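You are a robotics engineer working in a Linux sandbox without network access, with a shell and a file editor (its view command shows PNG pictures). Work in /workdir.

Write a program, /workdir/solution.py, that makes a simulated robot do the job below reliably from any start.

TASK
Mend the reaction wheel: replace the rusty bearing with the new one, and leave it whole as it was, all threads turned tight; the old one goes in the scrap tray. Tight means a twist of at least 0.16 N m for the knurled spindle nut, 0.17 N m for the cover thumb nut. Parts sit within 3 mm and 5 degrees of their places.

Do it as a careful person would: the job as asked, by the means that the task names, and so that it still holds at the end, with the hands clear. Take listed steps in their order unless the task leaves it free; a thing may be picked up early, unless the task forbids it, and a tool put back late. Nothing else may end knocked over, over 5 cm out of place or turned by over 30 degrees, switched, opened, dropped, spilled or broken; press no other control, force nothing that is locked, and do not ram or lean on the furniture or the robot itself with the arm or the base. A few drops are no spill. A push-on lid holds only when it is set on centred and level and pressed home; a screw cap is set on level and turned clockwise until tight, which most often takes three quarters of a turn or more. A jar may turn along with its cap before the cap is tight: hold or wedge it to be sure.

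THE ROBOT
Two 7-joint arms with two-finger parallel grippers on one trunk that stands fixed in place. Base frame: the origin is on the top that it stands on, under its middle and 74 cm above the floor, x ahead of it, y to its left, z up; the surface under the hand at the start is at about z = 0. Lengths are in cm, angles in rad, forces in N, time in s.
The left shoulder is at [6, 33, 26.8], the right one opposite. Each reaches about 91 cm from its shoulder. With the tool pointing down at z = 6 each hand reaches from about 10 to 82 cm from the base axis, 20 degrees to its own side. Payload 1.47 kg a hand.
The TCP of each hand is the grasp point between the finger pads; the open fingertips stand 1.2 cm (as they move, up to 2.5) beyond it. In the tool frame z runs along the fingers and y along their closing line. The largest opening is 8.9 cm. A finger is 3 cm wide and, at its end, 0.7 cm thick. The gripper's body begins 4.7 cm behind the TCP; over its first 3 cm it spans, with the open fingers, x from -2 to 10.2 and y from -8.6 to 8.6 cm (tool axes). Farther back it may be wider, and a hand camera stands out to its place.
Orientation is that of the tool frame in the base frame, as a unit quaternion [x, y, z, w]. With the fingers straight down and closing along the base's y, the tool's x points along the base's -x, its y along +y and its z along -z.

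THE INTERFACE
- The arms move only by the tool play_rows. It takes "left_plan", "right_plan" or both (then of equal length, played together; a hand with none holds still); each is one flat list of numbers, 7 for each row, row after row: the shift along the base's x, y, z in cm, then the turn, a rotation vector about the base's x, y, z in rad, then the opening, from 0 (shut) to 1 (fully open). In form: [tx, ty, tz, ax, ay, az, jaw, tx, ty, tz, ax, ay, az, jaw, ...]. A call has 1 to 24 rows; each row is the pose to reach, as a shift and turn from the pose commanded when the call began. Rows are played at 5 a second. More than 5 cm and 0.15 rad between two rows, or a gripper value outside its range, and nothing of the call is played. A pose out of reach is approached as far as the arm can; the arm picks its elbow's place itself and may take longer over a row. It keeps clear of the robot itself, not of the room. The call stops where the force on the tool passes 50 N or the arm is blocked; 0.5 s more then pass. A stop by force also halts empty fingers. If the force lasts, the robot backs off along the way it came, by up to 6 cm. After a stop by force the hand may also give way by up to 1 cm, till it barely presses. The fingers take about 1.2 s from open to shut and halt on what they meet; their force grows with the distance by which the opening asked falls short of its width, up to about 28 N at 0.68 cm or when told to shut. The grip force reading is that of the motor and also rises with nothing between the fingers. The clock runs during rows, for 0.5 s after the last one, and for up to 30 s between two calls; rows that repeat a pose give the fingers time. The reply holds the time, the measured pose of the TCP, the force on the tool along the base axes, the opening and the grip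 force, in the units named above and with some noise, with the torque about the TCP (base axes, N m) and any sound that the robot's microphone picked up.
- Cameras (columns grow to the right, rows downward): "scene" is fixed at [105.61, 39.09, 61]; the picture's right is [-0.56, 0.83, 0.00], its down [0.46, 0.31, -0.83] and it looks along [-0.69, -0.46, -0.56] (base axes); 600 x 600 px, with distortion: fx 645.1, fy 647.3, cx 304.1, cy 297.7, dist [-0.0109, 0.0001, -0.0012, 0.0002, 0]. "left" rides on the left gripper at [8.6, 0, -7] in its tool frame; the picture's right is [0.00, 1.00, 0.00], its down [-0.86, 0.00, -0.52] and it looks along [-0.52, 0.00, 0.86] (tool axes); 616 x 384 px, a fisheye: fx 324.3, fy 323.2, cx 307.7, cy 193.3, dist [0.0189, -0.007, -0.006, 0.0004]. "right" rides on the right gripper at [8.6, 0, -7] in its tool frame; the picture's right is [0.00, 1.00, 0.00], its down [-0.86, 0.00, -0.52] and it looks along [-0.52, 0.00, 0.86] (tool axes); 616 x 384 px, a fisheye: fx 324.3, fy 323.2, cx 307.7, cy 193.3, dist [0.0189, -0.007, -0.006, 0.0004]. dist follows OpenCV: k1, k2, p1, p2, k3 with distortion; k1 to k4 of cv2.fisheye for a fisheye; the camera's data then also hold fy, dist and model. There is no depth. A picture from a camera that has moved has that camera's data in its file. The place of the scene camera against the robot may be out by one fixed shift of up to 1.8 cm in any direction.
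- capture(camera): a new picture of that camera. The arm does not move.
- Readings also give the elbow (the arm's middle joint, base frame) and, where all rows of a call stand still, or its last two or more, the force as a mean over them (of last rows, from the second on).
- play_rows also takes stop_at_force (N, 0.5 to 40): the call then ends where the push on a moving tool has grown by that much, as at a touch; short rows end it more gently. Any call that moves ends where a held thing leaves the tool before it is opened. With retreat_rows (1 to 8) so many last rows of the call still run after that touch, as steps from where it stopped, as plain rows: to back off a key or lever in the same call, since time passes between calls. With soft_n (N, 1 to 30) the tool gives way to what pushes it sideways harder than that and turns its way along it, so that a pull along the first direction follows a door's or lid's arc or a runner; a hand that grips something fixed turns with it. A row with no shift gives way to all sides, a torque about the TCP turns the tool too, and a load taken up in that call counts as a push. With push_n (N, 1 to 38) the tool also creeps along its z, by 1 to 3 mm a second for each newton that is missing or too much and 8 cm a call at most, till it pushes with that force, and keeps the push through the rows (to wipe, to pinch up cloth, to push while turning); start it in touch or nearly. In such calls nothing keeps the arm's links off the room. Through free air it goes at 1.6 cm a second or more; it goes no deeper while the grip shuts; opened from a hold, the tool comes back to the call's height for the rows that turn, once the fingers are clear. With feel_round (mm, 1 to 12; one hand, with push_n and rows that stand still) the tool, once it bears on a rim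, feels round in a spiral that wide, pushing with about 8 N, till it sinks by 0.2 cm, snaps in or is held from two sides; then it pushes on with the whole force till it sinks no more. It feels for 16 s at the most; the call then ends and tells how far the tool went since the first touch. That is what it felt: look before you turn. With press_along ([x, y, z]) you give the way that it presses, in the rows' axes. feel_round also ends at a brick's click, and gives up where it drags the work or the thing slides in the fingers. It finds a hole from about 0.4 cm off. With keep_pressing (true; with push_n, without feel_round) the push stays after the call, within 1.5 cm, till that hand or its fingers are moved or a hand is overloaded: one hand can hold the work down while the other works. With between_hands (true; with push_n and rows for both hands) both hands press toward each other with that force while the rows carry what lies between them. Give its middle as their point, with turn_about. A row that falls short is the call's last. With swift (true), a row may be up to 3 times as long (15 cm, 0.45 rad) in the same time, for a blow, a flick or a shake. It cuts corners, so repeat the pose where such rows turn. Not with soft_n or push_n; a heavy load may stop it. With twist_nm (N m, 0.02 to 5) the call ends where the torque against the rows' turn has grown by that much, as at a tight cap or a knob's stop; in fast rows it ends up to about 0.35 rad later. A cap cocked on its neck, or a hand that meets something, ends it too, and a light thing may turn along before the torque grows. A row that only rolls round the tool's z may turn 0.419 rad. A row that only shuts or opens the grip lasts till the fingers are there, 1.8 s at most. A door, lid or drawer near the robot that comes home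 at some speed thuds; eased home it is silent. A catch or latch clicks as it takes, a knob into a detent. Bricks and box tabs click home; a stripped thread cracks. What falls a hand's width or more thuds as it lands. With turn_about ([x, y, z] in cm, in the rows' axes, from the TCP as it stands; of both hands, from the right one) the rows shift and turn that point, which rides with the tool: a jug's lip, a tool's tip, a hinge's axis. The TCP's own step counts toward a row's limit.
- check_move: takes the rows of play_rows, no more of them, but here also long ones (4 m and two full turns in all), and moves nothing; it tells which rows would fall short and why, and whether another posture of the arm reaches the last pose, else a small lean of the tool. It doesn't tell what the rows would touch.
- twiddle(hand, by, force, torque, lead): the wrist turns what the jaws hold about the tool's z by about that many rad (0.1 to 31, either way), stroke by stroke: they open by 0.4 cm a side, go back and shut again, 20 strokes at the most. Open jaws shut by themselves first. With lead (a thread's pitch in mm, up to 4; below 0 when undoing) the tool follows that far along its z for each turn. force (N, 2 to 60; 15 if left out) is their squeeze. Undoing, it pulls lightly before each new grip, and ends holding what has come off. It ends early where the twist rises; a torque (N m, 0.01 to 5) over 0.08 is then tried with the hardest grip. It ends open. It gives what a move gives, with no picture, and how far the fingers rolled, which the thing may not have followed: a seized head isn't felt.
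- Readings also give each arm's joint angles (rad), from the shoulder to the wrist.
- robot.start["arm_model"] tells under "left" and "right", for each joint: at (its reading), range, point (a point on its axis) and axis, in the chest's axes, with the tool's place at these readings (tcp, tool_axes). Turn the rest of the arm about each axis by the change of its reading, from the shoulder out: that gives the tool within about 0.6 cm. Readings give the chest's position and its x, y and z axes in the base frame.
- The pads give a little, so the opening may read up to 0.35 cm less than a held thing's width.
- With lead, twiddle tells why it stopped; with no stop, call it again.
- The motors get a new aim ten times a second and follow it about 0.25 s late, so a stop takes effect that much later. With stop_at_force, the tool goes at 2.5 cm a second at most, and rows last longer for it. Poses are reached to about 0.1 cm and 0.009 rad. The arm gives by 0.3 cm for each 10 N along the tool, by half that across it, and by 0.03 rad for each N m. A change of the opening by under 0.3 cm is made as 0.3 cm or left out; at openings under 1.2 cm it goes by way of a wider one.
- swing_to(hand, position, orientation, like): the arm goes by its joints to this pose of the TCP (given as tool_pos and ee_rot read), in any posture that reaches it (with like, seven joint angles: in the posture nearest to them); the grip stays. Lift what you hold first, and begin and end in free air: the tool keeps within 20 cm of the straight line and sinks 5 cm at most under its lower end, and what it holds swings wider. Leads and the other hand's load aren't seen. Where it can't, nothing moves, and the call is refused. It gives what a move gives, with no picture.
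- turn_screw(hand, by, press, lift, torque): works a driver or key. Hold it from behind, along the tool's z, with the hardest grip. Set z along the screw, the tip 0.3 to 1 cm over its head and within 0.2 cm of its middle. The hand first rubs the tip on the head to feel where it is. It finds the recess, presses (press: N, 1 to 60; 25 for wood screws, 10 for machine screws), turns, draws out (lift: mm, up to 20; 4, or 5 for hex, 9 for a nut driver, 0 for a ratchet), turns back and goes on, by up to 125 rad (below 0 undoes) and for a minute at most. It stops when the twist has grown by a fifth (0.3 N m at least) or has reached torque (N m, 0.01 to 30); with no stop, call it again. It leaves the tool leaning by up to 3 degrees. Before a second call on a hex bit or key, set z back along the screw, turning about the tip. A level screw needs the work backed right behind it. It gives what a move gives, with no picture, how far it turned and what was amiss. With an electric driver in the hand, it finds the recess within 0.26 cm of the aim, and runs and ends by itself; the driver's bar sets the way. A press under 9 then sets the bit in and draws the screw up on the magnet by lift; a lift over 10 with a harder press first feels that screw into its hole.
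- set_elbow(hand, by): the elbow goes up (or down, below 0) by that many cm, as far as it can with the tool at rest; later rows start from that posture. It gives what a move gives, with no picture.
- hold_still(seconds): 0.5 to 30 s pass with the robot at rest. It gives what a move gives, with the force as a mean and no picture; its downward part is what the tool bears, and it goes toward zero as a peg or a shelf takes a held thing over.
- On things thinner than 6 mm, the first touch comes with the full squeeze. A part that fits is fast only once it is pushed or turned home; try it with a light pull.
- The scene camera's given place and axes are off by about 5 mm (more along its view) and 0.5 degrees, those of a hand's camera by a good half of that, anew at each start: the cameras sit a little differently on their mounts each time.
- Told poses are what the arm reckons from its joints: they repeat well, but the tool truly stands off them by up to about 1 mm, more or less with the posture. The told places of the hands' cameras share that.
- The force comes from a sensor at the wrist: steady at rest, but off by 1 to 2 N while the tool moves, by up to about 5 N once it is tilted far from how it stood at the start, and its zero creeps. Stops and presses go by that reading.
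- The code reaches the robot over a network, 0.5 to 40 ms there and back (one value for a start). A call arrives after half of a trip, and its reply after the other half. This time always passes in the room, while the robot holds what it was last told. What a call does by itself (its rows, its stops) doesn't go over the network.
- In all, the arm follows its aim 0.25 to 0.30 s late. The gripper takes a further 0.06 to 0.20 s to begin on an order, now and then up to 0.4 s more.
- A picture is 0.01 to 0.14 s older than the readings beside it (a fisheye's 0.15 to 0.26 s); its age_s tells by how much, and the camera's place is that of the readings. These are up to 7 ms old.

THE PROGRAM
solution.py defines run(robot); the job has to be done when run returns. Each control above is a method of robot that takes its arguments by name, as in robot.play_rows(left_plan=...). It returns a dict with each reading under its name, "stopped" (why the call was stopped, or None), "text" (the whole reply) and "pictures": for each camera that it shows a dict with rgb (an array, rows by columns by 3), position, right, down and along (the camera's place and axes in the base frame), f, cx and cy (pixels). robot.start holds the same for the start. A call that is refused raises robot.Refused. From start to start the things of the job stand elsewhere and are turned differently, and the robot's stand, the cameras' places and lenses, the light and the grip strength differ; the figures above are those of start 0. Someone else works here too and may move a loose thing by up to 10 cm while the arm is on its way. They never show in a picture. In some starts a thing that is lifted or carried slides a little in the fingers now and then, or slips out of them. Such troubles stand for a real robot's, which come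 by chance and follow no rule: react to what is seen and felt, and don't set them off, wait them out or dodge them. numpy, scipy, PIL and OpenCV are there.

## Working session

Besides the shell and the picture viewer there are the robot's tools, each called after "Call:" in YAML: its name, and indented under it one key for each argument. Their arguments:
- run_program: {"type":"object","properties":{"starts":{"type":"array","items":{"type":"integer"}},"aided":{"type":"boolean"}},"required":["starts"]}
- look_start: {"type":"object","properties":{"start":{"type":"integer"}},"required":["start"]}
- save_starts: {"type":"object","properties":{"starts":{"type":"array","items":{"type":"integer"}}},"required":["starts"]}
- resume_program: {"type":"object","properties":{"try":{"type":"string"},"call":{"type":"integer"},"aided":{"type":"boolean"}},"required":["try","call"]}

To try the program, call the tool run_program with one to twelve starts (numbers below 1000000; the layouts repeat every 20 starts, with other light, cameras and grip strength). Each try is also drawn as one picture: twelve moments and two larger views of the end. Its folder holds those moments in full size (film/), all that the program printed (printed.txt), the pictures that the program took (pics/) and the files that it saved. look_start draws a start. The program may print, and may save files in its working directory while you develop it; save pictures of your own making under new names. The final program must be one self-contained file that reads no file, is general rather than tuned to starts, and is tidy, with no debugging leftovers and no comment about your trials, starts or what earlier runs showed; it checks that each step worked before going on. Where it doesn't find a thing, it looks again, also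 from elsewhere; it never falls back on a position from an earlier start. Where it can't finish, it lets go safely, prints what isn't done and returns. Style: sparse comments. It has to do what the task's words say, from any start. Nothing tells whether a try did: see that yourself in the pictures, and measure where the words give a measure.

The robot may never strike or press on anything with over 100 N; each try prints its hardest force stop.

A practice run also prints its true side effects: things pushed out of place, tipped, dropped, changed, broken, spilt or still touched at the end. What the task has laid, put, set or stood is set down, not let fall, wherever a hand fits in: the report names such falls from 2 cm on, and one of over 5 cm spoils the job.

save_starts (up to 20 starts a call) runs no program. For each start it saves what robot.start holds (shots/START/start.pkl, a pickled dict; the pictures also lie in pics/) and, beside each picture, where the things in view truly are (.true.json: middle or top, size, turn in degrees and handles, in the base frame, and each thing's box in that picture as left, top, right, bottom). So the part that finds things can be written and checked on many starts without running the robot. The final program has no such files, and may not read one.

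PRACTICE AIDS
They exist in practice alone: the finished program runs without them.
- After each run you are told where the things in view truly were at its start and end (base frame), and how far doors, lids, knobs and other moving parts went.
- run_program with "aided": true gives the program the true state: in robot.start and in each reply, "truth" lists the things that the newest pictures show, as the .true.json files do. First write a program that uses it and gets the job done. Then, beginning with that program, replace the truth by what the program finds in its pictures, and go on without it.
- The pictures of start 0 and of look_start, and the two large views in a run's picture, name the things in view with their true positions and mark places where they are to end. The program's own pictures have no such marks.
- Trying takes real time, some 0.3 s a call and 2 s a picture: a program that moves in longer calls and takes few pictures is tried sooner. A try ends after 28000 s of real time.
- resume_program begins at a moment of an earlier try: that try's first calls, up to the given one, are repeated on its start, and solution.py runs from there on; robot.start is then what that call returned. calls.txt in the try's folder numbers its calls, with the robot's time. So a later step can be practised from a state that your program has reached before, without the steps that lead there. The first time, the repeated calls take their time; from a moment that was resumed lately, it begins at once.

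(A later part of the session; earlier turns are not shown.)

```bash
cd /workdir && cat src/g_job.py
```

```text
HOVER = 7.0
ROLL_LIMIT = 2.3
PATIENCE = 12
TIGHT_TWISTS = (0.25, 0.25, 0.25, 0.22, 0.22, 0.19)


class Job:
    def __init__(self, robot):
        self.robot = robot
        self.arms = [Arm(robot, "left"), Arm(robot, "right")]
        self.arm = self.main = self.arms[0]
        self.thumb_nuts = [ThumbNut(), ThumbNut()]
        self.cover, self.spindle_nut, self.flywheel = Cover(), SpindleNut(), Flywheel()
        self.old, self.new = OldBearing(), NewBearing()
        self.stack = [*self.thumb_nuts, self.cover, self.spindle_nut, self.flywheel, self.old]
        self.room = Room([*self.stack, self.new])
        self.table = self.table_room = None
        self.taken_spots, self.failed_grips, self.lost = [], [], set()
        self.something_fell = False

    # Moving about

    def look(self):
        shot = self.arm.look()
        shot.screen = self.room.leaflet
        return shot

    def travel(self, goal, without=()):
        self.arm.tend_elbow(goal)
        rows = self.room.route(self.arm, goal, without)
        if rows is None:
            raise OutOfReach(f"no clear way for the {self.arm.name} arm to {goal.place.round()}")
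        self.arm.play(rows + [goal])

    def use(self, arm):
        """Makes this the working arm and takes the other one out of its way."""
        if arm is not self.arm:
            self.travel(self.parked(self.arm))
            self.arm = arm

    @staticmethod
    def parked(arm):
        return arm.polar(30, 0.7 * arm.side, 38)

    def straighten(self):
        """Lets the hand hang straight, with the wrist bent the usual way."""
        arm = self.arm
        if abs(arm.pose.lean) > 0.25:
            with contextlib.suppress(OutOfReach):
                self.travel(Pose(arm.pose.place, arm.pose.heading))
        if arm.bend < 0:
            arm.reset_posture()

    def reachable(self, pose):
        """Asks the robot whether the arm can come down to the pose."""
        arm = self.arm
        high = arm.polar(np.clip(gap(pose.place, arm.shoulder), 28, 50), arm.azimuth(pose.place), 30)
        rows = arm.pose.raised(3).toward(high, 12, 0.6, arm.shoulder) if gap(arm.pose.place, pose.place) > 25 else []
        before = rows[-1] if rows else arm.pose
        return arm.can_follow(rows + before.toward(pose.raised(HOVER), 12, 0.6, arm.shoulder) + [pose])

    def best_pose(self, options, width, without=(), least=0.3):
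        """The pose of the cheapest (cost, arm, pose) option that has room and is in reach. Changes to its arm."""
        ranked = []
        for arm, group in itertools.groupby(options, key=lambda option: option[1]):
            group = [(cost + arm.strain(pose), pose) for cost, _, pose in group
                     if abs(arm.roll_for(pose)) < ROLL_LIMIT and arm.in_range(pose) and arm.in_range(pose.raised(HOVER))]
            if group:
                rooms = np.min([self.room.clearances(arm, [pose.raised(z) for _, pose in group], width, without)
                                for z in (0, 3, HOVER)], axis=0)
                ranked += [(cost - min(room, 2.5), arm, pose) for (cost, pose), room in zip(group, rooms) if room > least]
        failed = {arm: [] for arm in self.arms}
        for _, arm, pose in sorted(ranked, key=lambda option: option[0]):
            nearby = [other for other in failed[arm] if gap(other.place, pose.place) < 4]
            if len(failed[arm]) < 30 and len(nearby) < 8 and not any(map(pose.resembles, nearby)):
                self.use(arm)
                if self.reachable(pose):
                    return pose
                failed[arm].append(pose)
        raise OutOfReach("no way to get the hand there")

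    def views_over(self, point, z, rolls, reach=52):
        """Pictures from above a point with the hand rolled several ways, or from as near to that as there is room."""
        arm, shots = self.arm, []
        above = arm.polar(np.clip(gap(point, arm.shoulder), 22, reach), arm.azimuth(point), z)
        shifts = [0 * UP] + [size * ray(angle) for size in (4, 9) for angle in np.arange(6) * PI / 3]
        changes = sorted(itertools.product(shifts, (0, 0.35, -0.35, 0.7, -0.7)), key=lambda c: 0.12 * norm(c[0]) + abs(c[1]))
        for roll in sorted(rolls, reverse=arm.roll > 0):
            poses = [Pose(above.place + shift, above.heading + roll + more) for shift, more in changes if abs(roll + more) < 2.4]
            rooms = self.room.clearances(arm, poses, arm.opening)
            for pose in [p for p, room in zip(poses, rooms) if room > 1.0 and arm.in_range(p)][:3]:
                try:
                    self.travel(pose)
                except OutOfReach:
                    continue
                except Bumped:
                    return shots
                shots.append(self.look())
                break
        return shots

    # Getting to know the bench

    def sweep(self, radius, azimuth):
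        """Both hands look round from high up."""
        shots = []
        play_together(self.robot, {a: a.pose.toward(a.pose.at_height(36)) for a in self.arms})
        senses = {a: math.copysign(1, a.roll) for a in self.arms}
        for i, roll in enumerate((2.3, 0.77, -0.77, -2.3)):
            goals = {a: a.polar(radius, azimuth * a.side, 36, roll * senses[a]) for a in self.arms}
            play_together(self.robot, {a: a.pose.toward(goal, 4, 0.4 if i else 0.13, a.shoulder) + [goal]
                                       for a, goal in goals.items()})
            shots += [a.look() for a in self.arms]
        return shots

    def survey(self):
        room, shots = self.room, []
        for radius, azimuth in ((28, -0.3), (46, -0.2), (32, 0.9)):
            shots += self.sweep(radius, azimuth)
            found = spot_wheel(shots)
            if found:
                break
        else:
            raise Trouble("the wheel was not found")
        self.place_wheel(*found)
        backs = [room.wheel_yaw + s * PI / 2 + d for s in EITHER for d in np.arange(-0.56, 0.57, 0.08)]
        room.leaflet = Leaflet.spot(shots, room.wheel, backs)
        self.note_loose_things(shots)

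        self.arm = self.main = max(self.arms, key=self.merit)
        idle = next(a for a in self.arms if a is not self.main)
        idle.play(idle.pose.toward(self.parked(idle), pivot=idle.shoulder))
        high = self.views_over(room.wheel, 34, (-2.2, -0.75, 0.75, 2.2), 48)
        for shot in shots + high:
            shot.screen = None
        room.leaflet = (Leaflet.spot(shots + high, room.wheel, backs)
                        or Leaflet.spot(shots + high, room.wheel, np.arange(0, 2 * PI, 0.08)))
        self.calibrate(high)
        self.note_loose_things(shots + high)
        self.map_table(shots + high)
        if room.tray is None:
            self.find_tray()
        if self.new.place is None:
            self.search(self.new)

    def place_wheel(self, centre, yaw):
        self.room.wheel, self.room.wheel_yaw = at(centre, 0), yaw
        for part in self.room.parts:
            part.seat = at(centre, part.seat_z)
        for nut, side in zip(self.thumb_nuts, EITHER):
            nut.seat = nut.seat + side * STUD_SPAN * ray(yaw)
        for part in self.stack:
            part.place, part.axes, part.seated = part.seat, about_z(yaw), True

    def note_loose_things(self, shots):
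        room = self.room
        for shot in shots:
            shot.screen = room.leaflet
        room.tray, room.tray_yaw = spot_tray(shots, room.wheel, 55) or (None, 0.0)
        rings = [at(xy, 0) for xy, score in spot_blue_rings(shots, room.wheel, 55) if score > 0.3]
        self.new.place = next((p for p in rings if room.wheel_blocks()[0].distance(p) > 1.0), None)

    def map_table(self, shots):
        """For each point of the table, how far bare top reaches round it."""
        self.table = Patch(self.room.wheel, 50, 0.5)
        room = ndimage.distance_transform_edt(np.pad(bare_table(shots, self.table, self.room.wheel), 1))[1:-1, 1:-1]
        room *= self.table.step
        regions, _ = ndimage.label(room > 2.5)
        beside_wheel = np.unique(regions[(self.table.away(self.room.wheel) < 17) & (regions > 0)])
        self.table_room = room * np.isin(regions, beside_wheel)

    def free_rolls(self, arm, place, width, swivel=0.0):
        """The widest run of headings at which the hand has room at this place on the wheel."""
        headings = arm.azimuth(place) - swivel + np.linspace(-2.5, 2.5, 51)
        poses = [Pose(place + z * UP, heading) for z in (0, 4) for heading in headings]
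        if not (arm.in_range(poses[0]) and arm.in_range(poses[0].raised(HOVER))):
            return headings[25], headings[25]
        strict, lax = (self.room.clearances(arm, poses, width, without).reshape(2, -1).min(0)
                       for without in (["wheel"], ["wheel", STAND_BAR]))
        run = headings[25:26]
        for margin in (0.7, 0.0, -0.6, -1.2):
            runs, count = ndimage.label((lax > 0.7) & (strict > margin))
            run = headings[runs == np.bincount(runs)[1:].argmax() + 1] if count else run
            if np.ptp(run) > 1.0:
                break
        return run[0], run[-1]

    def merit(self, arm):
        """How well an arm is placed for the job."""
        sites = [nut.seat + nut.grip * UP for nut in (*self.thumb_nuts, self.spindle_nut)]
        strokes = [np.ptp(self.free_rolls(arm, site, 4.0)) for site in sites]
        radii = [gap(site, arm.shoulder) for site in sites]
        errands = [arm.in_range(Pose(at(p, 3), 0)) for p in (self.room.tray, self.new.place) if p is not None]
        return (3 * min(min(strokes), 2.5) + 0.3 * sum(strokes) + 0.7 * sum(errands)
                - 0.15 * max(0, 27 - min(radii)) - 0.1 * max(0, max(radii) - 50))

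    def calibrate(self, high):
        """Fits the wheel's pose and the camera's mount together, from all sides and two distances."""
        room, arm = self.room, self.arm
        fit = Fit(high, WHEEL, room.wheel, about_z(room.wheel_yaw), [1, 1, 0.5, 0, 0, 0.1], (8, 6, 4, 3, 2)) if high else None
        if fit and fit.support > 0.25:
            self.place_wheel(fit.place, fit.yaw)
        shots = list(high)
        for heights in ((12.5, 16, 12.5, 16), (15, 13, 19, 13), (20, 14, 14, 20)):
            for roll, z in zip(sorted((-2.2, -0.75, 0.75, 2.2), reverse=arm.roll > 0), heights):
                shots += self.views_over(room.wheel, z, [roll], 66)
            if len(shots) < len(high) + 3:
                continue
            fit = Fit(shots, WHEEL, room.wheel, about_z(room.wheel_yaw),
                      [1, 1, 0.01, 0, 0, 0.1] + [0.3] * 3 + [0.005] * 3, (12, 9, 6, 4, 3, 2, 1.5))
            if fit.support > 0.35:
                arm.mount[:], arm.calibrated = fit.mount, True
                self.place_wheel(fit.place, fit.yaw)
                return
        raise Trouble("the wheel could not be measured")

    # Finding loose things

    def on_bench(self, point):
        return gap(point, self.room.wheel) < 36 or self.table_room[self.table.away(point) < 5].any()

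    def open_to(self, part):
        """A test of whether the middle of the part can be at a point."""
        unsure = [p for p in self.room.parts if p is part or p in self.lost or part.large and not p.seated]
        solids = self.room.obstacles([*unsure, STAND_BAR])
        return lambda point: gap(point, part.seat) < 0.5 or self.on_bench(point) and all(
            solid.distance(point) > (-0.7 if part.large else 0.2) for solid in solids)

    def sight(self, part, shots, near, span, bases=(0.0,)):
        """Looks for the part standing upright at one of some heights, and notes where it is."""
        lift = 0.05 if self.arm.calibrated and len(bases) == 1 else 0.3
        fit = find_standing(shots, part, near, span, bases, self.open_to(part), lift)
        if fit:
            part.place, part.axes, part.seated = fit.place, fit.axes, part.on_axis(fit, self.room.wheel_yaw)
            self.lost.discard(part)
        return fit

    def sight_fallen(self, part, shots, near, span):
        """Looks for the part lying anyhow, and notes where it is."""
        fit = find_fallen(shots, part, near, span, self.open_to(part)) if len(shots) > 1 else None
        if fit:
            part.rest_at(fit)
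            if part.reversible and part.axes[:, 2] @ (UP + 0.3 * ray(self.arm.azimuth(part.place))) < 0:
                part.place, part.axes = part.flipped(part.place, part.axes)
            part.seated = False
            self.lost.discard(part)
        return fit

    def sight_on_axis(self, part, shots):
        fit = self.sight(part, shots, part.seat, 0.4, np.arange(part.seat_z, part.entry_z, 0.3))
        return fit and part.seated

    def search(self, part):
        """Looks for a part from ever more places, and has a closer look at whatever seems to be it."""
        room = self.room
        near = room.wheel if part.place is None else part.place
        self.open_hand(Arm.OPEN)
        stations = [(self.arm, *station) for station in ((near, 18, 16), (near, 28, 28), (room.wheel, 30, 45))]
        stations += [(arm, arm.polar(42, arm.side * azimuth, 0).place, 30, 38)
                     for arm in sorted(self.arms, key=lambda a: a is not self.arm) for azimuth in (-0.6, 0.1, 0.9)]
        for arm, point, z, span in [station for station in stations if self.on_bench(station[1])]:
            self.forget(part)
            self.use(arm)
            shots = self.views_over(point, z, (-1.9, 0, 1.9), 64 if z < 20 else 54)
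            if not shots:
                continue
            if room.tray is not None:
                room.tray, room.tray_yaw = spot_tray(shots, room.tray, 11) or (room.tray, room.tray_yaw)
            if gap(point, part.seat) < span and self.sight_on_axis(part, shots):
                return
            for hunt in self.sight_fallen, self.sight:
                if hunt(part, shots, point, span) and self.look_closely(part):
                    return
        self.forget(part)
        part.place = near
        raise Hopeless(f"the {part.name} was not found")

    def forget(self, part):
        self.lost.add(part)
        part.place, part.axes, part.seated = None, np.eye(3), False

    def look_closely(self, part):
        centre = part.centre
        shots = self.views_over(centre, centre[2] + (12 if part.large else 9), (-1.7, 0, 1.7), 66)
        if shots and (gap(centre, part.seat) < 1 and self.sight_on_axis(part, shots)
                      or self.sight_fallen(part, shots, centre, 2 + 0.3 * part.radius) or self.sight(part, shots, centre, 3)):
            return True
        self.forget(part)
        return False

    def find_tray(self):
        room = self.room
        near = room.wheel if room.tray is None else room.tray
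        for point, z, span in ((near, 26, 25), (room.wheel, 33, 55), (self.arm.polar(30, 0, 0).place, 33, 50)):
            shots = self.views_over(point, z, (-1.9, 0, 1.9))
            found = shots and spot_tray(shots, point, span)
            if found:
                room.tray, room.tray_yaw = found
< truncated lines 299-579 >
...             if self.sight(part, shots, room.tray, 6, [TRAY_FLOOR]) and room.in_tray(part.place):
                    return
        self.lost.add(part)
        raise Trouble(f"the {part.name} is not in the tray")

    # Turning a large part over

    def meeting_ways(self, part):
        """For each hand, poses from hanging straight to where both stand level and tip to tip across a part."""
        def cost(spot):
            x, y, z, swing = spot
            return z + 0.2 * abs(x - 40) + 0.2 * abs(y) + 5 * abs(swing) + max(18 - gap(spot, self.room.wheel), 0)

        spots = itertools.product((34, 40, 46), (0, -7, 7, -14, 14), (20, 26, 32, 38), (0, 0.3, -0.3))
        for *point, swing in sorted(spots, key=cost):
            ways = {}
            for arm in self.arms:
                end = Pose(point, swing - arm.side * PI / 2, PI / 2).shifted(ahead=part.height / 2 - part.grip)
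                ways[arm] = [Pose(end.shifted(ahead=-16).place, end.heading, lean) for lean in np.linspace(0, PI / 2, 4)]
                ways[arm] += [end.shifted(ahead=-3), end]
            if all(all(map(arm.in_range, way)) and self.room.clearances(arm, way, 6.0).min() > 4 for arm, way in ways.items()):
                return ways
        raise OutOfReach(f"no room to turn the {part.name} over")

    def pass_over(self, part):
        """The hand that holds a part by its underside gives it to the other, which takes it by its top."""
        giver, taker = sorted(self.arms, key=lambda arm: arm is not self.arm)
        ways = self.meeting_ways(part)
        for pose in ways[giver]:
            self.travel(pose)
        self.arm = taker
        self.open_hand(part.width + 2.4)
        for pose in ways[taker][:-1]:
            self.travel(pose)
        if taker.play(taker.pose.toward(ways[taker][-1], 0.4), stop_at_force=6):
            taker.go(taker.pose.shifted(ahead=-0.2))
        taker.play([taker.pose] * 2, [0, 0])
        self.check_grip(part, part.width)
        giver.load, taker.load = None, Load(part)
        giver.set_opening(giver.width + 0.5)
        self.draw_apart()

    def draw_apart(self):
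        """Both hands back off from their meeting and hang straight again; an empty one is parked."""
        for arm in sorted(self.arms, key=lambda arm: bool(arm.load)):
            self.arm = arm
            if arm.pose.lean > 1.2:
                arm.play([arm.pose.shifted(ahead=-by) for by in (0.7, 2, 5, 8, 11, 14, 14)])
            self.straighten()
            if not arm.load:
                with contextlib.suppress(OutOfReach):
                    self.travel(self.parked(arm))

    # Threads

    def over_thread(self, nut, z):
        """Goes over a nut's thread. Returns the headings between which the hand can roll there."""
        arm, site, width = self.arm, at(nut.seat, z), nut.width + 1.0
        low, high = self.free_rolls(arm, site, width)
        options = [(abs(h - (low + high) / 2), arm, Pose(site, h)) for h in np.linspace(low, high, 9)]
        middle = self.best_pose(options, width, ["wheel", STAND_BAR])
        self.travel(middle.raised(4.0), [nut])
        arm.tend_elbow(middle)
        low, high = self.free_rolls(arm, site, width, arm.roll - arm.roll_for(middle))
        ends = []
        for end, spare in ((low, -0.25), (high, 0.25)):
            tries = np.linspace(end, middle.heading, 9)[:-1]
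            ends.append(next((h for h in tries if arm.can_follow([middle] + middle.toward(middle.rolled_to(h + spare), swing=0.3))),
                             middle.heading))
        if ends[1] - ends[0] < 0.6:
            raise Trouble(f"no room to turn the {nut.name}")
        return ends

    def stroke(self, nut, heading, step=0.4):
        """Rows that roll the hand to a heading and follow the thread's pitch."""
        pose = self.arm.pose
        end = Pose(pose.place + nut.pitch * (heading - pose.heading) / (2 * PI) * UP, heading)
        return pose.toward(end, swing=step)

    def roll_back(self, nut, heading):
        """Opens the fingers and rolls back on the thread's axis. Returns the force reading of the free hand."""
        arm = self.arm
        pose = Pose(at(nut.seat, nut.place[2] + nut.grip), arm.pose.heading)
        rows = [pose, pose] + pose.toward(pose.rolled_to(heading), swing=0.4)
        arm.play(rows + rows[-1:] * 2, [arm.opening] + [nut.width + 0.9] * (len(rows) + 1))
        return arm.force

    def held_down(self, rows, free_force):
        """Plays the rows with shut fingers, then pulls a little: is the nut still on its thread?"""
        pulled = rows[-1].raised(0.3)
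        self.arm.play(rows + [pulled] * 4, [0] * (len(rows) + 4))
        return self.arm.force[2] - free_force[2] < -1.7

    def unscrew(self, nut):
        arm = self.arm
        self.open_hand(nut.width + 1.2)
        low, high = self.over_thread(nut, nut.place[2] + nut.grip)
        arm.play([arm.pose] + arm.pose.toward(arm.pose.rolled_to(low), swing=0.4))
        self.come_down(Pose(nut.place + nut.grip * UP, low), nut, nut.width)
        free_force = arm.pause()
        for _ in range(math.ceil(80 / (high - low))):
            rows = [arm.pose] + self.stroke(nut, high)
            held = self.held_down(rows, free_force)
            self.check_grip(nut, nut.width)
            nut.place = at(nut.seat, min(rows[-1].place[2] - nut.grip, nut.start_z))
            if not held and not arm.feel_to(arm.pose.place[2] + 0.8, 5, 0.2):
                nut.place = at(nut.seat, arm.place[2] - nut.grip)
                arm.load = Load(nut).note(arm, nut.place, nut.axes)
                return self.lift(nut)
            free_force = self.roll_back(nut, low)
        raise Trouble(f"the {nut.name} does not come off")

    def feel_for_hole(self, force):
        arm = self.arm
        arm.play([arm.pose] * 2, push_n=force, feel_round=4)

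    def underside(self):
        return (self.arm.place + self.arm.axes @ self.arm.load.offset)[2]

    def start_thread(self, nut):
        """Sets the held nut on its thread and turns it until it has caught. Returns the stroke's headings."""
        arm, load = self.arm, self.arm.load
        low, high = self.over_thread(nut, nut.entry_z + load.offset[2] - 1.0)
        arm.play(arm.pose.toward(arm.pose.rolled_to(high), swing=0.13) + [arm.pose.rolled_to(high)] * 2)
        self.confirm_load()
        for attempt in range(2):
            arm.settle(load.pose_for(at(nut.seat, nut.entry_z + 0.4), high))
            arm.feel_to(nut.start_z + load.offset[2] - 0.4, 3, 0.13)
            if attempt or self.underside() > nut.start_z + 0.3:
                self.feel_for_hole(6)
            if self.underside() < nut.start_z + 0.3:
                pose = Pose(arm.pose.place, arm.pose.heading)
                arm.play([pose] + pose.toward(pose.rolled_to(low), swing=0.3), push_n=4, twist_nm=0.12)
                depth = self.underside()
                arm.go(arm.pose.raised(0.15))
                if arm.feel_to(arm.pose.place[2] + 0.8, 5, 0.12) and self.underside() < depth + 0.35:
                    nut.place, nut.seated, arm.load = at(nut.seat, min(depth, nut.start_z)), True, None
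                    return low, high
            arm.go(arm.pose.at_height(nut.entry_z + load.offset[2] + 0.6), 0.7)
            arm.play(arm.pose.toward(Pose(arm.pose.place, high), swing=0.13))
        self.put_aside(nut)
        raise Trouble(f"the {nut.name} does not catch its thread")

    def screw_on(self, nut):
        arm = self.arm
        if arm.load:
            low, high = self.start_thread(nut)
        else:
            self.open_hand(nut.width + 1.2)
            low, high = self.over_thread(nut, nut.place[2] + nut.grip)
            self.come_down(Pose(at(nut.seat, nut.place[2] + nut.grip), arm.pose.heading), nut, nut.width)
        down = nut.place[2] < nut.seat_z + 0.05
        for _ in range(math.ceil(80 / (high - low))):
            if down and self.tighten(nut, low, high):
                nut.place = nut.seat
                return self.let_go(1.2)
            self.roll_back(nut, high)
            arm.play([arm.pose] * 2, [0, 0])
            self.check_grip(nut, nut.width)
            down = arm.play(self.stroke(nut, low), twist_nm=0.1)
            nut.place = at(nut.seat, max(nut.place[2] - nut.pitch * (high - arm.pose.heading) / (2 * PI), nut.seat_z))
        raise Trouble(f"the {nut.name} does not get tight")

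    def tighten(self, nut, low, high):
        """Turns with the hardest grip until the nut stands still under more twist than is asked for."""
        for i, twist in enumerate(TIGHT_TWISTS):
            start = min((low + high) / 2 + 0.35, high) - 0.17 * (i % 3)
            self.roll_back(nut, start)
            if self.arm.twist(min(0.7, start - low), twist, nut.pitch):
                return True
        return False

    # Putting the wheel together

    def confirm_load(self):
        """Before an insertion: a part that sits badly in the fingers is laid down to be taken afresh."""
        load = self.arm.load
        load.part.unseen = 0 if self.check_load() else load.part.unseen + 1
        if load.part.unseen == 1 or load.askew:
            self.put_aside(load.part)
            raise Trouble(f"the {load.part.name} shifted in the fingers")

    def slide_on(self, part):
        arm, load = self.arm, self.arm.load
        azimuth, above = arm.azimuth(part.seat), at(part.seat, part.entry_z + 2.0)
        headings = azimuth + np.arange(-2.1, 2.2, 0.3)
        if part.keyed:
            headings = headings_along(ray(load.heading_for(self.room.wheel_yaw)), azimuth)
        pose = self.best_pose([(0, arm, load.pose_for(part.seat, h)) for h in headings], part.width + 1.2, ["wheel"])
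        self.travel(load.pose_for(above, pose.heading))
        self.confirm_load()
        heading = pose.heading + part.keyed * wrap(load.heading_for(self.room.wheel_yaw) - pose.heading, PI)
        for attempt in range(2):
            arm.go(load.pose_for(at(part.seat, part.entry_z + 1.2), heading))
            arm.settle(load.pose_for(at(part.seat, part.entry_z + 0.4), heading))
            for _ in range(4):
                arm.feel_to(arm.pose.place[2] - self.underside() + part.seat_z - 0.5, 4, 0.2)
                if self.underside() < part.seat_z + 0.3:
                    part.place, part.axes, part.seated = part.seat, about_z(self.room.wheel_yaw), True
                    return self.let_go(1.2)
                self.feel_for_hole(7)
            part.place = at(part.seat, self.underside())
            self.lift(part)
            self.confirm_load()
        self.put_aside(part)
        raise Trouble(f"the {part.name} does not go down")

    def check_seat(self, part):
        """Measures the part's height on its axis."""
        for again in (False, True):
            shots = self.views_over(part.seat, part.seat_z + part.grip + HOVER + 2, (-1.2, 1.2), 66) if again else [self.look()]
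            fits = [Fit(shots, part.shape, part.seat + z * UP, part.axes, [0.06, 0.06, 0.2, 0, 0, 0], (3, 2, 1.5))
                    for z in np.arange(0, part.entry_z - part.seat_z + 0.3, 0.3) if shots]
            fit = with_ears(shots, part, max((f for f in fits if f.support > 0.35), default=None,
                                             key=lambda f: f.support - 0.03 * f.place[2]))
            if fit and abs(fit.place[2] - part.seat_z) < 0.25 and part.on_axis(fit, self.room.wheel_yaw):
                return
        if fit:
            part.place, part.axes = at(part.seat, fit.place[2]), fit.axes
            self.put_aside(part)
        else:
            self.lost.add(part)
        raise Trouble(f"the {part.name} does not sit right")

    def put_on(self, part):
        if part in self.lost and not self.arm.load:
            self.search(part)
        if not part.seated:
            self.hold_well(part, self.main)
        self.use(self.main)
        if part.pitch:
            self.screw_on(part)
        elif self.arm.load:
            self.slide_on(part)
        self.check_seat(part)

    # The whole job

    def back_off(self):
        """After trouble: gets the hand into free air, leaving a part that is stuck where it is."""
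        if any(arm.pose.lean > 1.2 for arm in self.arms):
            self.draw_apart()
        arm = self.arm
        with contextlib.suppress(OutOfReach):
            arm.play([arm.pose])
        if not arm.load and arm.opening == 0:
            self.open_hand(min(arm.width + 1.0, Arm.OPEN))
        for unwind in (0, 0.6, 0.6):
            with contextlib.suppress(OutOfReach):
                if unwind:
                    arm.go(arm.pose.rolled_to(arm.pose.heading - math.copysign(unwind, arm.roll)))
                if arm.pose.place[2] < 12.5 and arm.feel_to(13, 14, 0.4) and arm.load:
                    self.lost.add(arm.load.part)
                    arm.load.part.place, arm.load = at(arm.place, 0), None
                    self.open_hand(min(arm.width + 1.0, Arm.OPEN))
                    arm.feel_to(13, 14, 0.4)
                return self.straighten()

    def persist(self, step, part):
        """Does a step, and after trouble takes it up again from wherever the part then is."""
        patience = PATIENCE
        while patience > 0:
            try:
                if patience < PATIENCE:
                    self.back_off()
                return step(part)
            except (Trouble, self.robot.Refused) as trouble:
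                print(trouble)
                patience -= 4 if isinstance(trouble, Hopeless) else 1
                if isinstance(trouble, Slipped):
                    self.lost.add(part)
                    self.something_fell = True
        raise Trouble(f"giving up on the {part.name}")

    def steps(self):
        off = [(f"take off the {p.name}", self.put_aside, p) for p in self.stack[:-1]]
        on = [(f"fit the {p.name}", self.put_on, p) for p in [self.new, *self.stack[-2::-1]]]
        again = [("check that the first thumb nut is still tight", self.put_on, self.thumb_nuts[1])]
        return off + [("lay the rusty bearing in the tray", self.scrap, self.old)] + on + again

    def withdraw(self):
        """Sets down what is held and takes the hand clear."""
        arm = self.arm
        for action in (self.back_off, lambda: arm.load and self.put_aside(arm.load.part),
                       lambda: arm.load and (arm.feel_to(2.4, 5, 0.4), self.let_go(1.2)),
                       lambda: self.travel(self.parked(arm))):
            try:
                action()
            except (Trouble, self.robot.Refused) as trouble:
                print(trouble)


def run(robot):
    job = Job(robot)
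    steps = job.steps()
    try:
        job.survey()
        while steps:
            job.persist(*steps[0][1:])
            steps.pop(0)
    except Exception as trouble:
        print(f"Stopped: {trouble}. Not done: {'; '.join(name for name, _, _ in steps)}.")
    job.withdraw()
    if not steps:
        print("The wheel is mended and the rusty bearing lies in the tray.")
```

```bash
cd /workdir && sed -n 296,582p src/g_job.py
```

```text
            found = shots and spot_tray(shots, point, span)
            if found:
                room.tray, room.tray_yaw = found
                return
        raise Trouble("the scrap tray was not found")

    # Picking up and laying down

    def open_hand(self, opening):
        if abs(self.arm.opening - opening) > 0.05:
            self.arm.set_opening(opening)

    def grip_pose(self, part, arms, grips, width, opening):
        options = [(cost + 12 * (arm is not self.main) + 5 * sum(map(pose.resembles, self.failed_grips)), arm, pose)
                   for arm in arms for cost, pose in grips(part, arm.azimuth(part.centre)) if pose.lowest_tip(width) > 0]
        return self.best_pose(options, opening, [part, "wheel"] if part.seated else [part], 0.05)

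    def plan_grip(self, part, arms):
        """The pose at which to take a part, its width between the fingers, and their opening on the way down."""
        for grips, width, play in kinds_of_grip(part):
            with contextlib.suppress(OutOfReach):
                return self.grip_pose(part, arms, grips, width, width + play), width, width + play
        if len(arms) > 1 and not (part.large or part.seated):
            self.drag_clear(part)
        raise OutOfReach(f"the {part.name} lay so that the hand could not take it")

    def drag_clear(self, part):
        """Pinches a small part anyhow and slides it a little way, to where there is more room or better reach."""
        width = math.hypot(part.width, part.height)
        pose = self.grip_pose(part, self.arms, rough_grips, part.width, width + 0.6)
        arm = self.arm

        def merit(shift):
            rooms = self.room.clearances(arm, [pose.moved(k * shift) for k in (0.2, 0.5, 1)], width, [part])
            return np.minimum(rooms, 3).sum() + 10 * min(*rooms, 0) - max(abs(gap(pose.place + shift, arm.shoulder) - 43), 15)

        shift = max((5 * ray(angle) for angle in np.arange(24) * PI / 12), key=merit)
        self.travel(pose.raised(HOVER))
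        self.open_hand(width + 0.6)
        self.come_down(pose, part, width)
        self.lost.add(part)
        arm.play([arm.pose] * 2, [0, 0])
        arm.play(arm.pose.toward(arm.pose.moved(shift), 0.5), stop_at_force=10)
        part.place = part.place + shift
        self.let_go(1.0)

    def pick_up(self, part, arms):
        for _ in range(4):
            pose, width, opening = self.plan_grip(part, arms)
            self.travel(pose.raised(HOVER))
            if not part.standing:
                break
            self.open_hand(max(opening, 7.0))
            believed, ears = at(part.place, 0), bearing_of(part.axes[:, 0])
            shots = [self.look()]
            if not (self.sight(part, shots, believed, 1.5) or self.sight(part, shots, believed, 13)):
                self.search(part)
                continue
            part.place = at(part.place, 0)
            swing = wrap(bearing_of(part.axes[:, 0]) - ears, PI) * part.keyed
            if gap(part.place, believed) < 1.2 and abs(swing) < 0.15:
                pose = Pose(part.place + about_z(swing) @ (pose.place - believed), pose.heading + swing, pose.lean)
                break
        else:
            raise Trouble(f"the {part.name} does not stay where it is seen")
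        self.open_hand(opening)
        self.come_down(pose, part, width)
        self.close_on(part, width)
        self.lift(part)

    def come_down(self, pose, part, width):
        """Brings the open fingers down round a part. Where they stop a little short, they centre it and go on."""
        arm, z = self.arm, pose.place[2]
        arm.settle(pose.raised(2.8 if part.tilt < 0.1 else 3.8), 0.06)
        if not arm.feel_to(z, 7, 0.45):
            return
        if arm.pose.place[2] < z + 0.6 and not part.seated:
            arm.play([arm.pose] * 2, [0, width + 0.3])
            arm.feel_to(z, 5)
            return
        arm.feel_to(arm.pose.place[2] + 3, 20, 0.5)
        if not part.seated:
            self.lost.add(part)
            self.failed_grips.append(pose)
        raise Trouble(f"the fingers met something at the {part.name}")

    def check_grip(self, part, width):
        if abs(self.arm.width - width) > 0.35:
            self.open_hand(max(self.arm.width, width) + 0.6)
            self.lost.add(part)
            raise Trouble(f"the fingers missed the {part.name}")

    def close_on(self, part, width):
        arm, free_force = self.arm, self.arm.force
        arm.play([arm.pose] * 2, [0, 0])
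        self.check_grip(part, width)
        arm.load = Load(part, width).note(arm, part.place, part.axes)
        if part.seated and norm((arm.force - free_force)[:2]) > 3:
            self.give_way()

    def lift(self, part):
        """Draws the held part straight up, off its pin if it sits on one."""
        arm = self.arm
        on_wheel = self.room.over_plate(part.centre)
        top = arm.pose.place[2] + on_wheel * max(part.entry_z + 0.6 - part.centre[2] + part.height / 2, 0.0)
        for _ in range(5):
            if arm.pose.place[2] > top - 0.05 or not arm.feel_to(top, 14, 0.4):
                break
            self.give_way()
        else:
            raise Trouble(f"the {part.name} sticks")
        part.seated = False
        arm.go(arm.pose.raised(1.2 if on_wheel else 3.4), 1.7)

    def give_way(self):
        """Moves sideways with whatever pushes on the held part."""
        arm = self.arm
        shift = np.clip(0.015 * at(arm.pause(), 0), -0.15, 0.15)
        arm.go(arm.pose.moved(shift))

    def check_load(self):
        """Measures how the held part has slid or turned in the fingers. Returns whether it was seen."""
        arm, load, part = self.arm, self.arm.load, self.arm.load.part
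        shots = [self.look()]
        place, axes = arm.place + arm.axes @ load.offset, arm.axes @ load.axes
        if part.pitch and self.something_fell:
            on_head = fit_held(shots, part, part.body, *part.flipped(place, axes))
            if shows_underside(shots, part, on_head):
                load.note(arm, on_head.place, on_head.axes)
                return True
        fit = with_ears(shots, part, fit_held(shots, part, part.shape, place, axes), 0.4)
        if fit is None or fit.support < 0.35:
            return False
        offset = (fit.place - arm.place) @ arm.axes
        if norm(fit.axes[:, 2] - axes[:, 2]) > 0.035:
            load.note(arm, fit.place, fit.axes)
        else:
            twist = wrap(fit.yaw - bearing_of(axes[:, 0]))
            load.offset = np.where(np.abs(offset - load.offset) > (0.2, np.inf, 0.2), offset, load.offset)
            load.axes = load.axes @ about_z(twist)
        return True

    def free_spots(self, part, arms):
        """Places on bare table for a part: roomy, near the wheel, and with nothing to be carried over on the way."""
        room, points = self.room, self.table.points(0.0)
        space = np.min([o.distance(points) for o in room.obstacles([part])]
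                       + [self.table.away(spot) - 4 for spot in [room.tray, *self.taken_spots]], axis=0)
        space = np.minimum(space, self.table_room) - part.radius
        score = np.minimum(space, 5.5) - 0.15 * self.table.away(room.wheel) - 50 * (space < 1.5)
        for arm in arms:
            radius = self.table.away(arm.shoulder)
            score -= 30 * np.maximum(0.3 - (points[..., 0] - arm.shoulder[0]) / (radius + 1), 0)
            score -= 0.5 * np.maximum(np.abs(radius - 43) - 15, 0) + 50 * (np.abs(radius - 44) > 24)
        for tall in ROBOT_BLOCKS + [room.leaflet] * bool(room.leaflet):
            score -= 0.4 * np.maximum(13 - tall.distance(points + 10 * UP), 0)
        ways = points - room.wheel
        for other in [p for p in room.parts if p is not part and p.place is not None and not p.seated]:
            share = np.clip(ways @ (other.place - room.wheel) / ((ways ** 2).sum(-1) + 1), 0, 1)
            passing = np.linalg.norm(room.wheel + ways * share[..., None] - at(other.place, 0), axis=-1)
            score -= 3 * (passing < part.radius + other.radius + 1)
        return [at(xy, 0) for xy, _ in self.table.peaks(score, 5, 8, -20)]

    def put_aside(self, part, arms=None):
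        """Lays a part on a free bit of table that the given arms can reach."""
        self.hold(part)
        arm, load = self.arm, self.arm.load
        lean, z = load.resting()
        options = []
        for rank, spot in enumerate(self.free_spots(part, arms or {arm, self.main})):
            for roll in np.arange(-1.8, 1.9, 0.3):
                pose = load.pose_for(at(spot, z), arm.azimuth(spot) + roll, lean)
                top_inward = max(-(pose.axes @ load.axes[:, 2]) @ ray(arm.azimuth(spot)), 0)
                options.append((0.7 * rank + 6 * top_inward, arm, pose))
        pose = self.best_pose(options, load.width + 2.2)
        spot = pose.place + pose.axes @ load.offset
        self.travel(pose.raised(3.6))
        if abs(load.lean) < 0.75 and arm.calibrated:
            self.check_load()
            lean, z = load.resting()
        self.lay_down(load.pose_for(at(spot, z), pose.heading, lean), at(spot, z), 1.6)
        self.check_laid(part)

    def check_laid(self, part):
        self.straighten()
        if part.tilt < 0.3 and self.sight(part, [self.look()], part.place, 2.0):
            part.place = at(part.place, 0)
        elif not self.look_closely(part):
            self.search(part)

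    def lay_down(self, pose, spot, spread):
        arm, part = self.arm, self.arm.load.part
        arm.go(pose.at_height(arm.pose.place[2]))
        early = arm.feel_to(pose.place[2] + 0.7, 5, 0.45)
        if early and arm.pose.place[2] > pose.place[2] + 1.1:
            arm.go(pose.raised(5.0), 2)
            self.taken_spots.append(spot)
            raise Trouble(f"something lies where the {part.name} was to go")
        if not arm.feel_to(pose.place[2] - 1.2, 3.5, 0.17):
            arm.go(pose.raised(5.0), 2)
            self.taken_spots.append(spot)
            raise Trouble(f"nothing bears the {part.name} there")
        part.place, part.axes = spot, pose.axes @ arm.load.axes
        self.let_go(spread)

    def let_go(self, spread):
        arm = self.arm
        arm.load = None
        arm.set_opening(min(arm.width + spread, Arm.OPEN))
        arm.play([arm.pose.raised(z) for z in (0.6, 2, 4, HOVER - 1, HOVER, HOVER, HOVER)])

    def hold(self, part, arms=None):
        """Gets the part into a hand, from wherever it is."""
        if not self.arm.load:
            if part in self.lost:
                self.search(part)
            if part.seated and part.pitch:
                self.use(self.main)
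                self.unscrew(part)
            else:
                self.pick_up(part, arms or self.arms)
        if part.large and abs(self.arm.load.lean) > 2:
            self.pass_over(part)

    def hold_well(self, part, arm):
        """Gets the part squarely into this hand, laying it down and taking it afresh as often as that needs."""
        for _ in range(7):
            try:
                self.hold(part, [arm])
            except OutOfReach:
                self.hold(part)
            if self.arm is arm and not arm.load.askew:
                return
            self.put_aside(part, {self.arm, arm})
        raise Trouble(f"the {part.name} cannot be taken upright")

    def scrap(self, part):
        """Lays the part in the tray, with whichever hand reaches that."""
        room = self.room
        if not self.arm.load:
            self.tray_pose(self.arms, Load(part))
        try:
            self.hold_well(part, self.arm)
        except OutOfReach:
            if self.arm.load or part in self.lost or not room.in_tray(part.centre):
                raise
            return
        arm, load = self.arm, self.arm.load
        for _ in range(4):
            try:
                pose = self.tray_pose([arm], load)
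            except OutOfReach:
                self.put_aside(part, self.arms)
                raise
            self.travel(pose.raised(HOVER + 3 * arm.in_range(pose.raised(HOVER + 3))))
            believed, believed_yaw = room.tray, room.tray_yaw
            found = spot_tray([self.look()], believed, 14)
            if not found:
                self.find_tray()
                continue
            room.tray, room.tray_yaw = found
            if gap(room.tray, believed) < 1.5 and abs(wrap(room.tray_yaw - believed_yaw, PI)) < 0.2:
                break
        else:
            raise Trouble("the tray does not stay where it is seen")
        pose = self.tray_pose([arm], load)
        self.travel(pose.raised(4.0))
        self.lay_down(pose, at(pose.place + pose.axes @ load.offset, TRAY_FLOOR), 0.9)
        self.check_tray(part, [self.look()])

    def tray_pose(self, arms, load):
        options, leans = [], (0, 0.2, 0.35, 0.5, -0.2, -0.35)
        for arm, x, y, roll, lean in itertools.product(arms, (0, -2.5, 2.5), (0, -1, 1), np.arange(-2.1, 2.2, 0.3), leans):
            spot = self.room.tray + about_z(self.room.tray_yaw) @ (x, y, TRAY_FLOOR + load.part.radius * abs(math.sin(lean)))
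            cost = 0.3 * abs(x) + abs(y) + 8 * abs(lean) + 12 * (arm is not self.main)
            options.append((cost, arm, load.pose_for(spot, arm.azimuth(spot) + roll, load.lean + lean)))
        return self.best_pose(options, load.part.width + 0.9, least=0.15)

    def check_tray(self, part, shots):
        room = self.room
        for again in (False, True):
            shots = self.views_over(room.tray, 17, (-1.2, 1.2), 64) if again else shots
            if shots:
                room.tray, room.tray_yaw = spot_tray(shots, room.tray, 14) or (room.tray, room.tray_yaw)
                if self.sight(part, shots, room.tray, 6, [TRAY_FLOOR]) and room.in_tray(part.place):
                    return
        self.lost.add(part)
        raise Trouble(f"the {part.name} is not in the tray")
```

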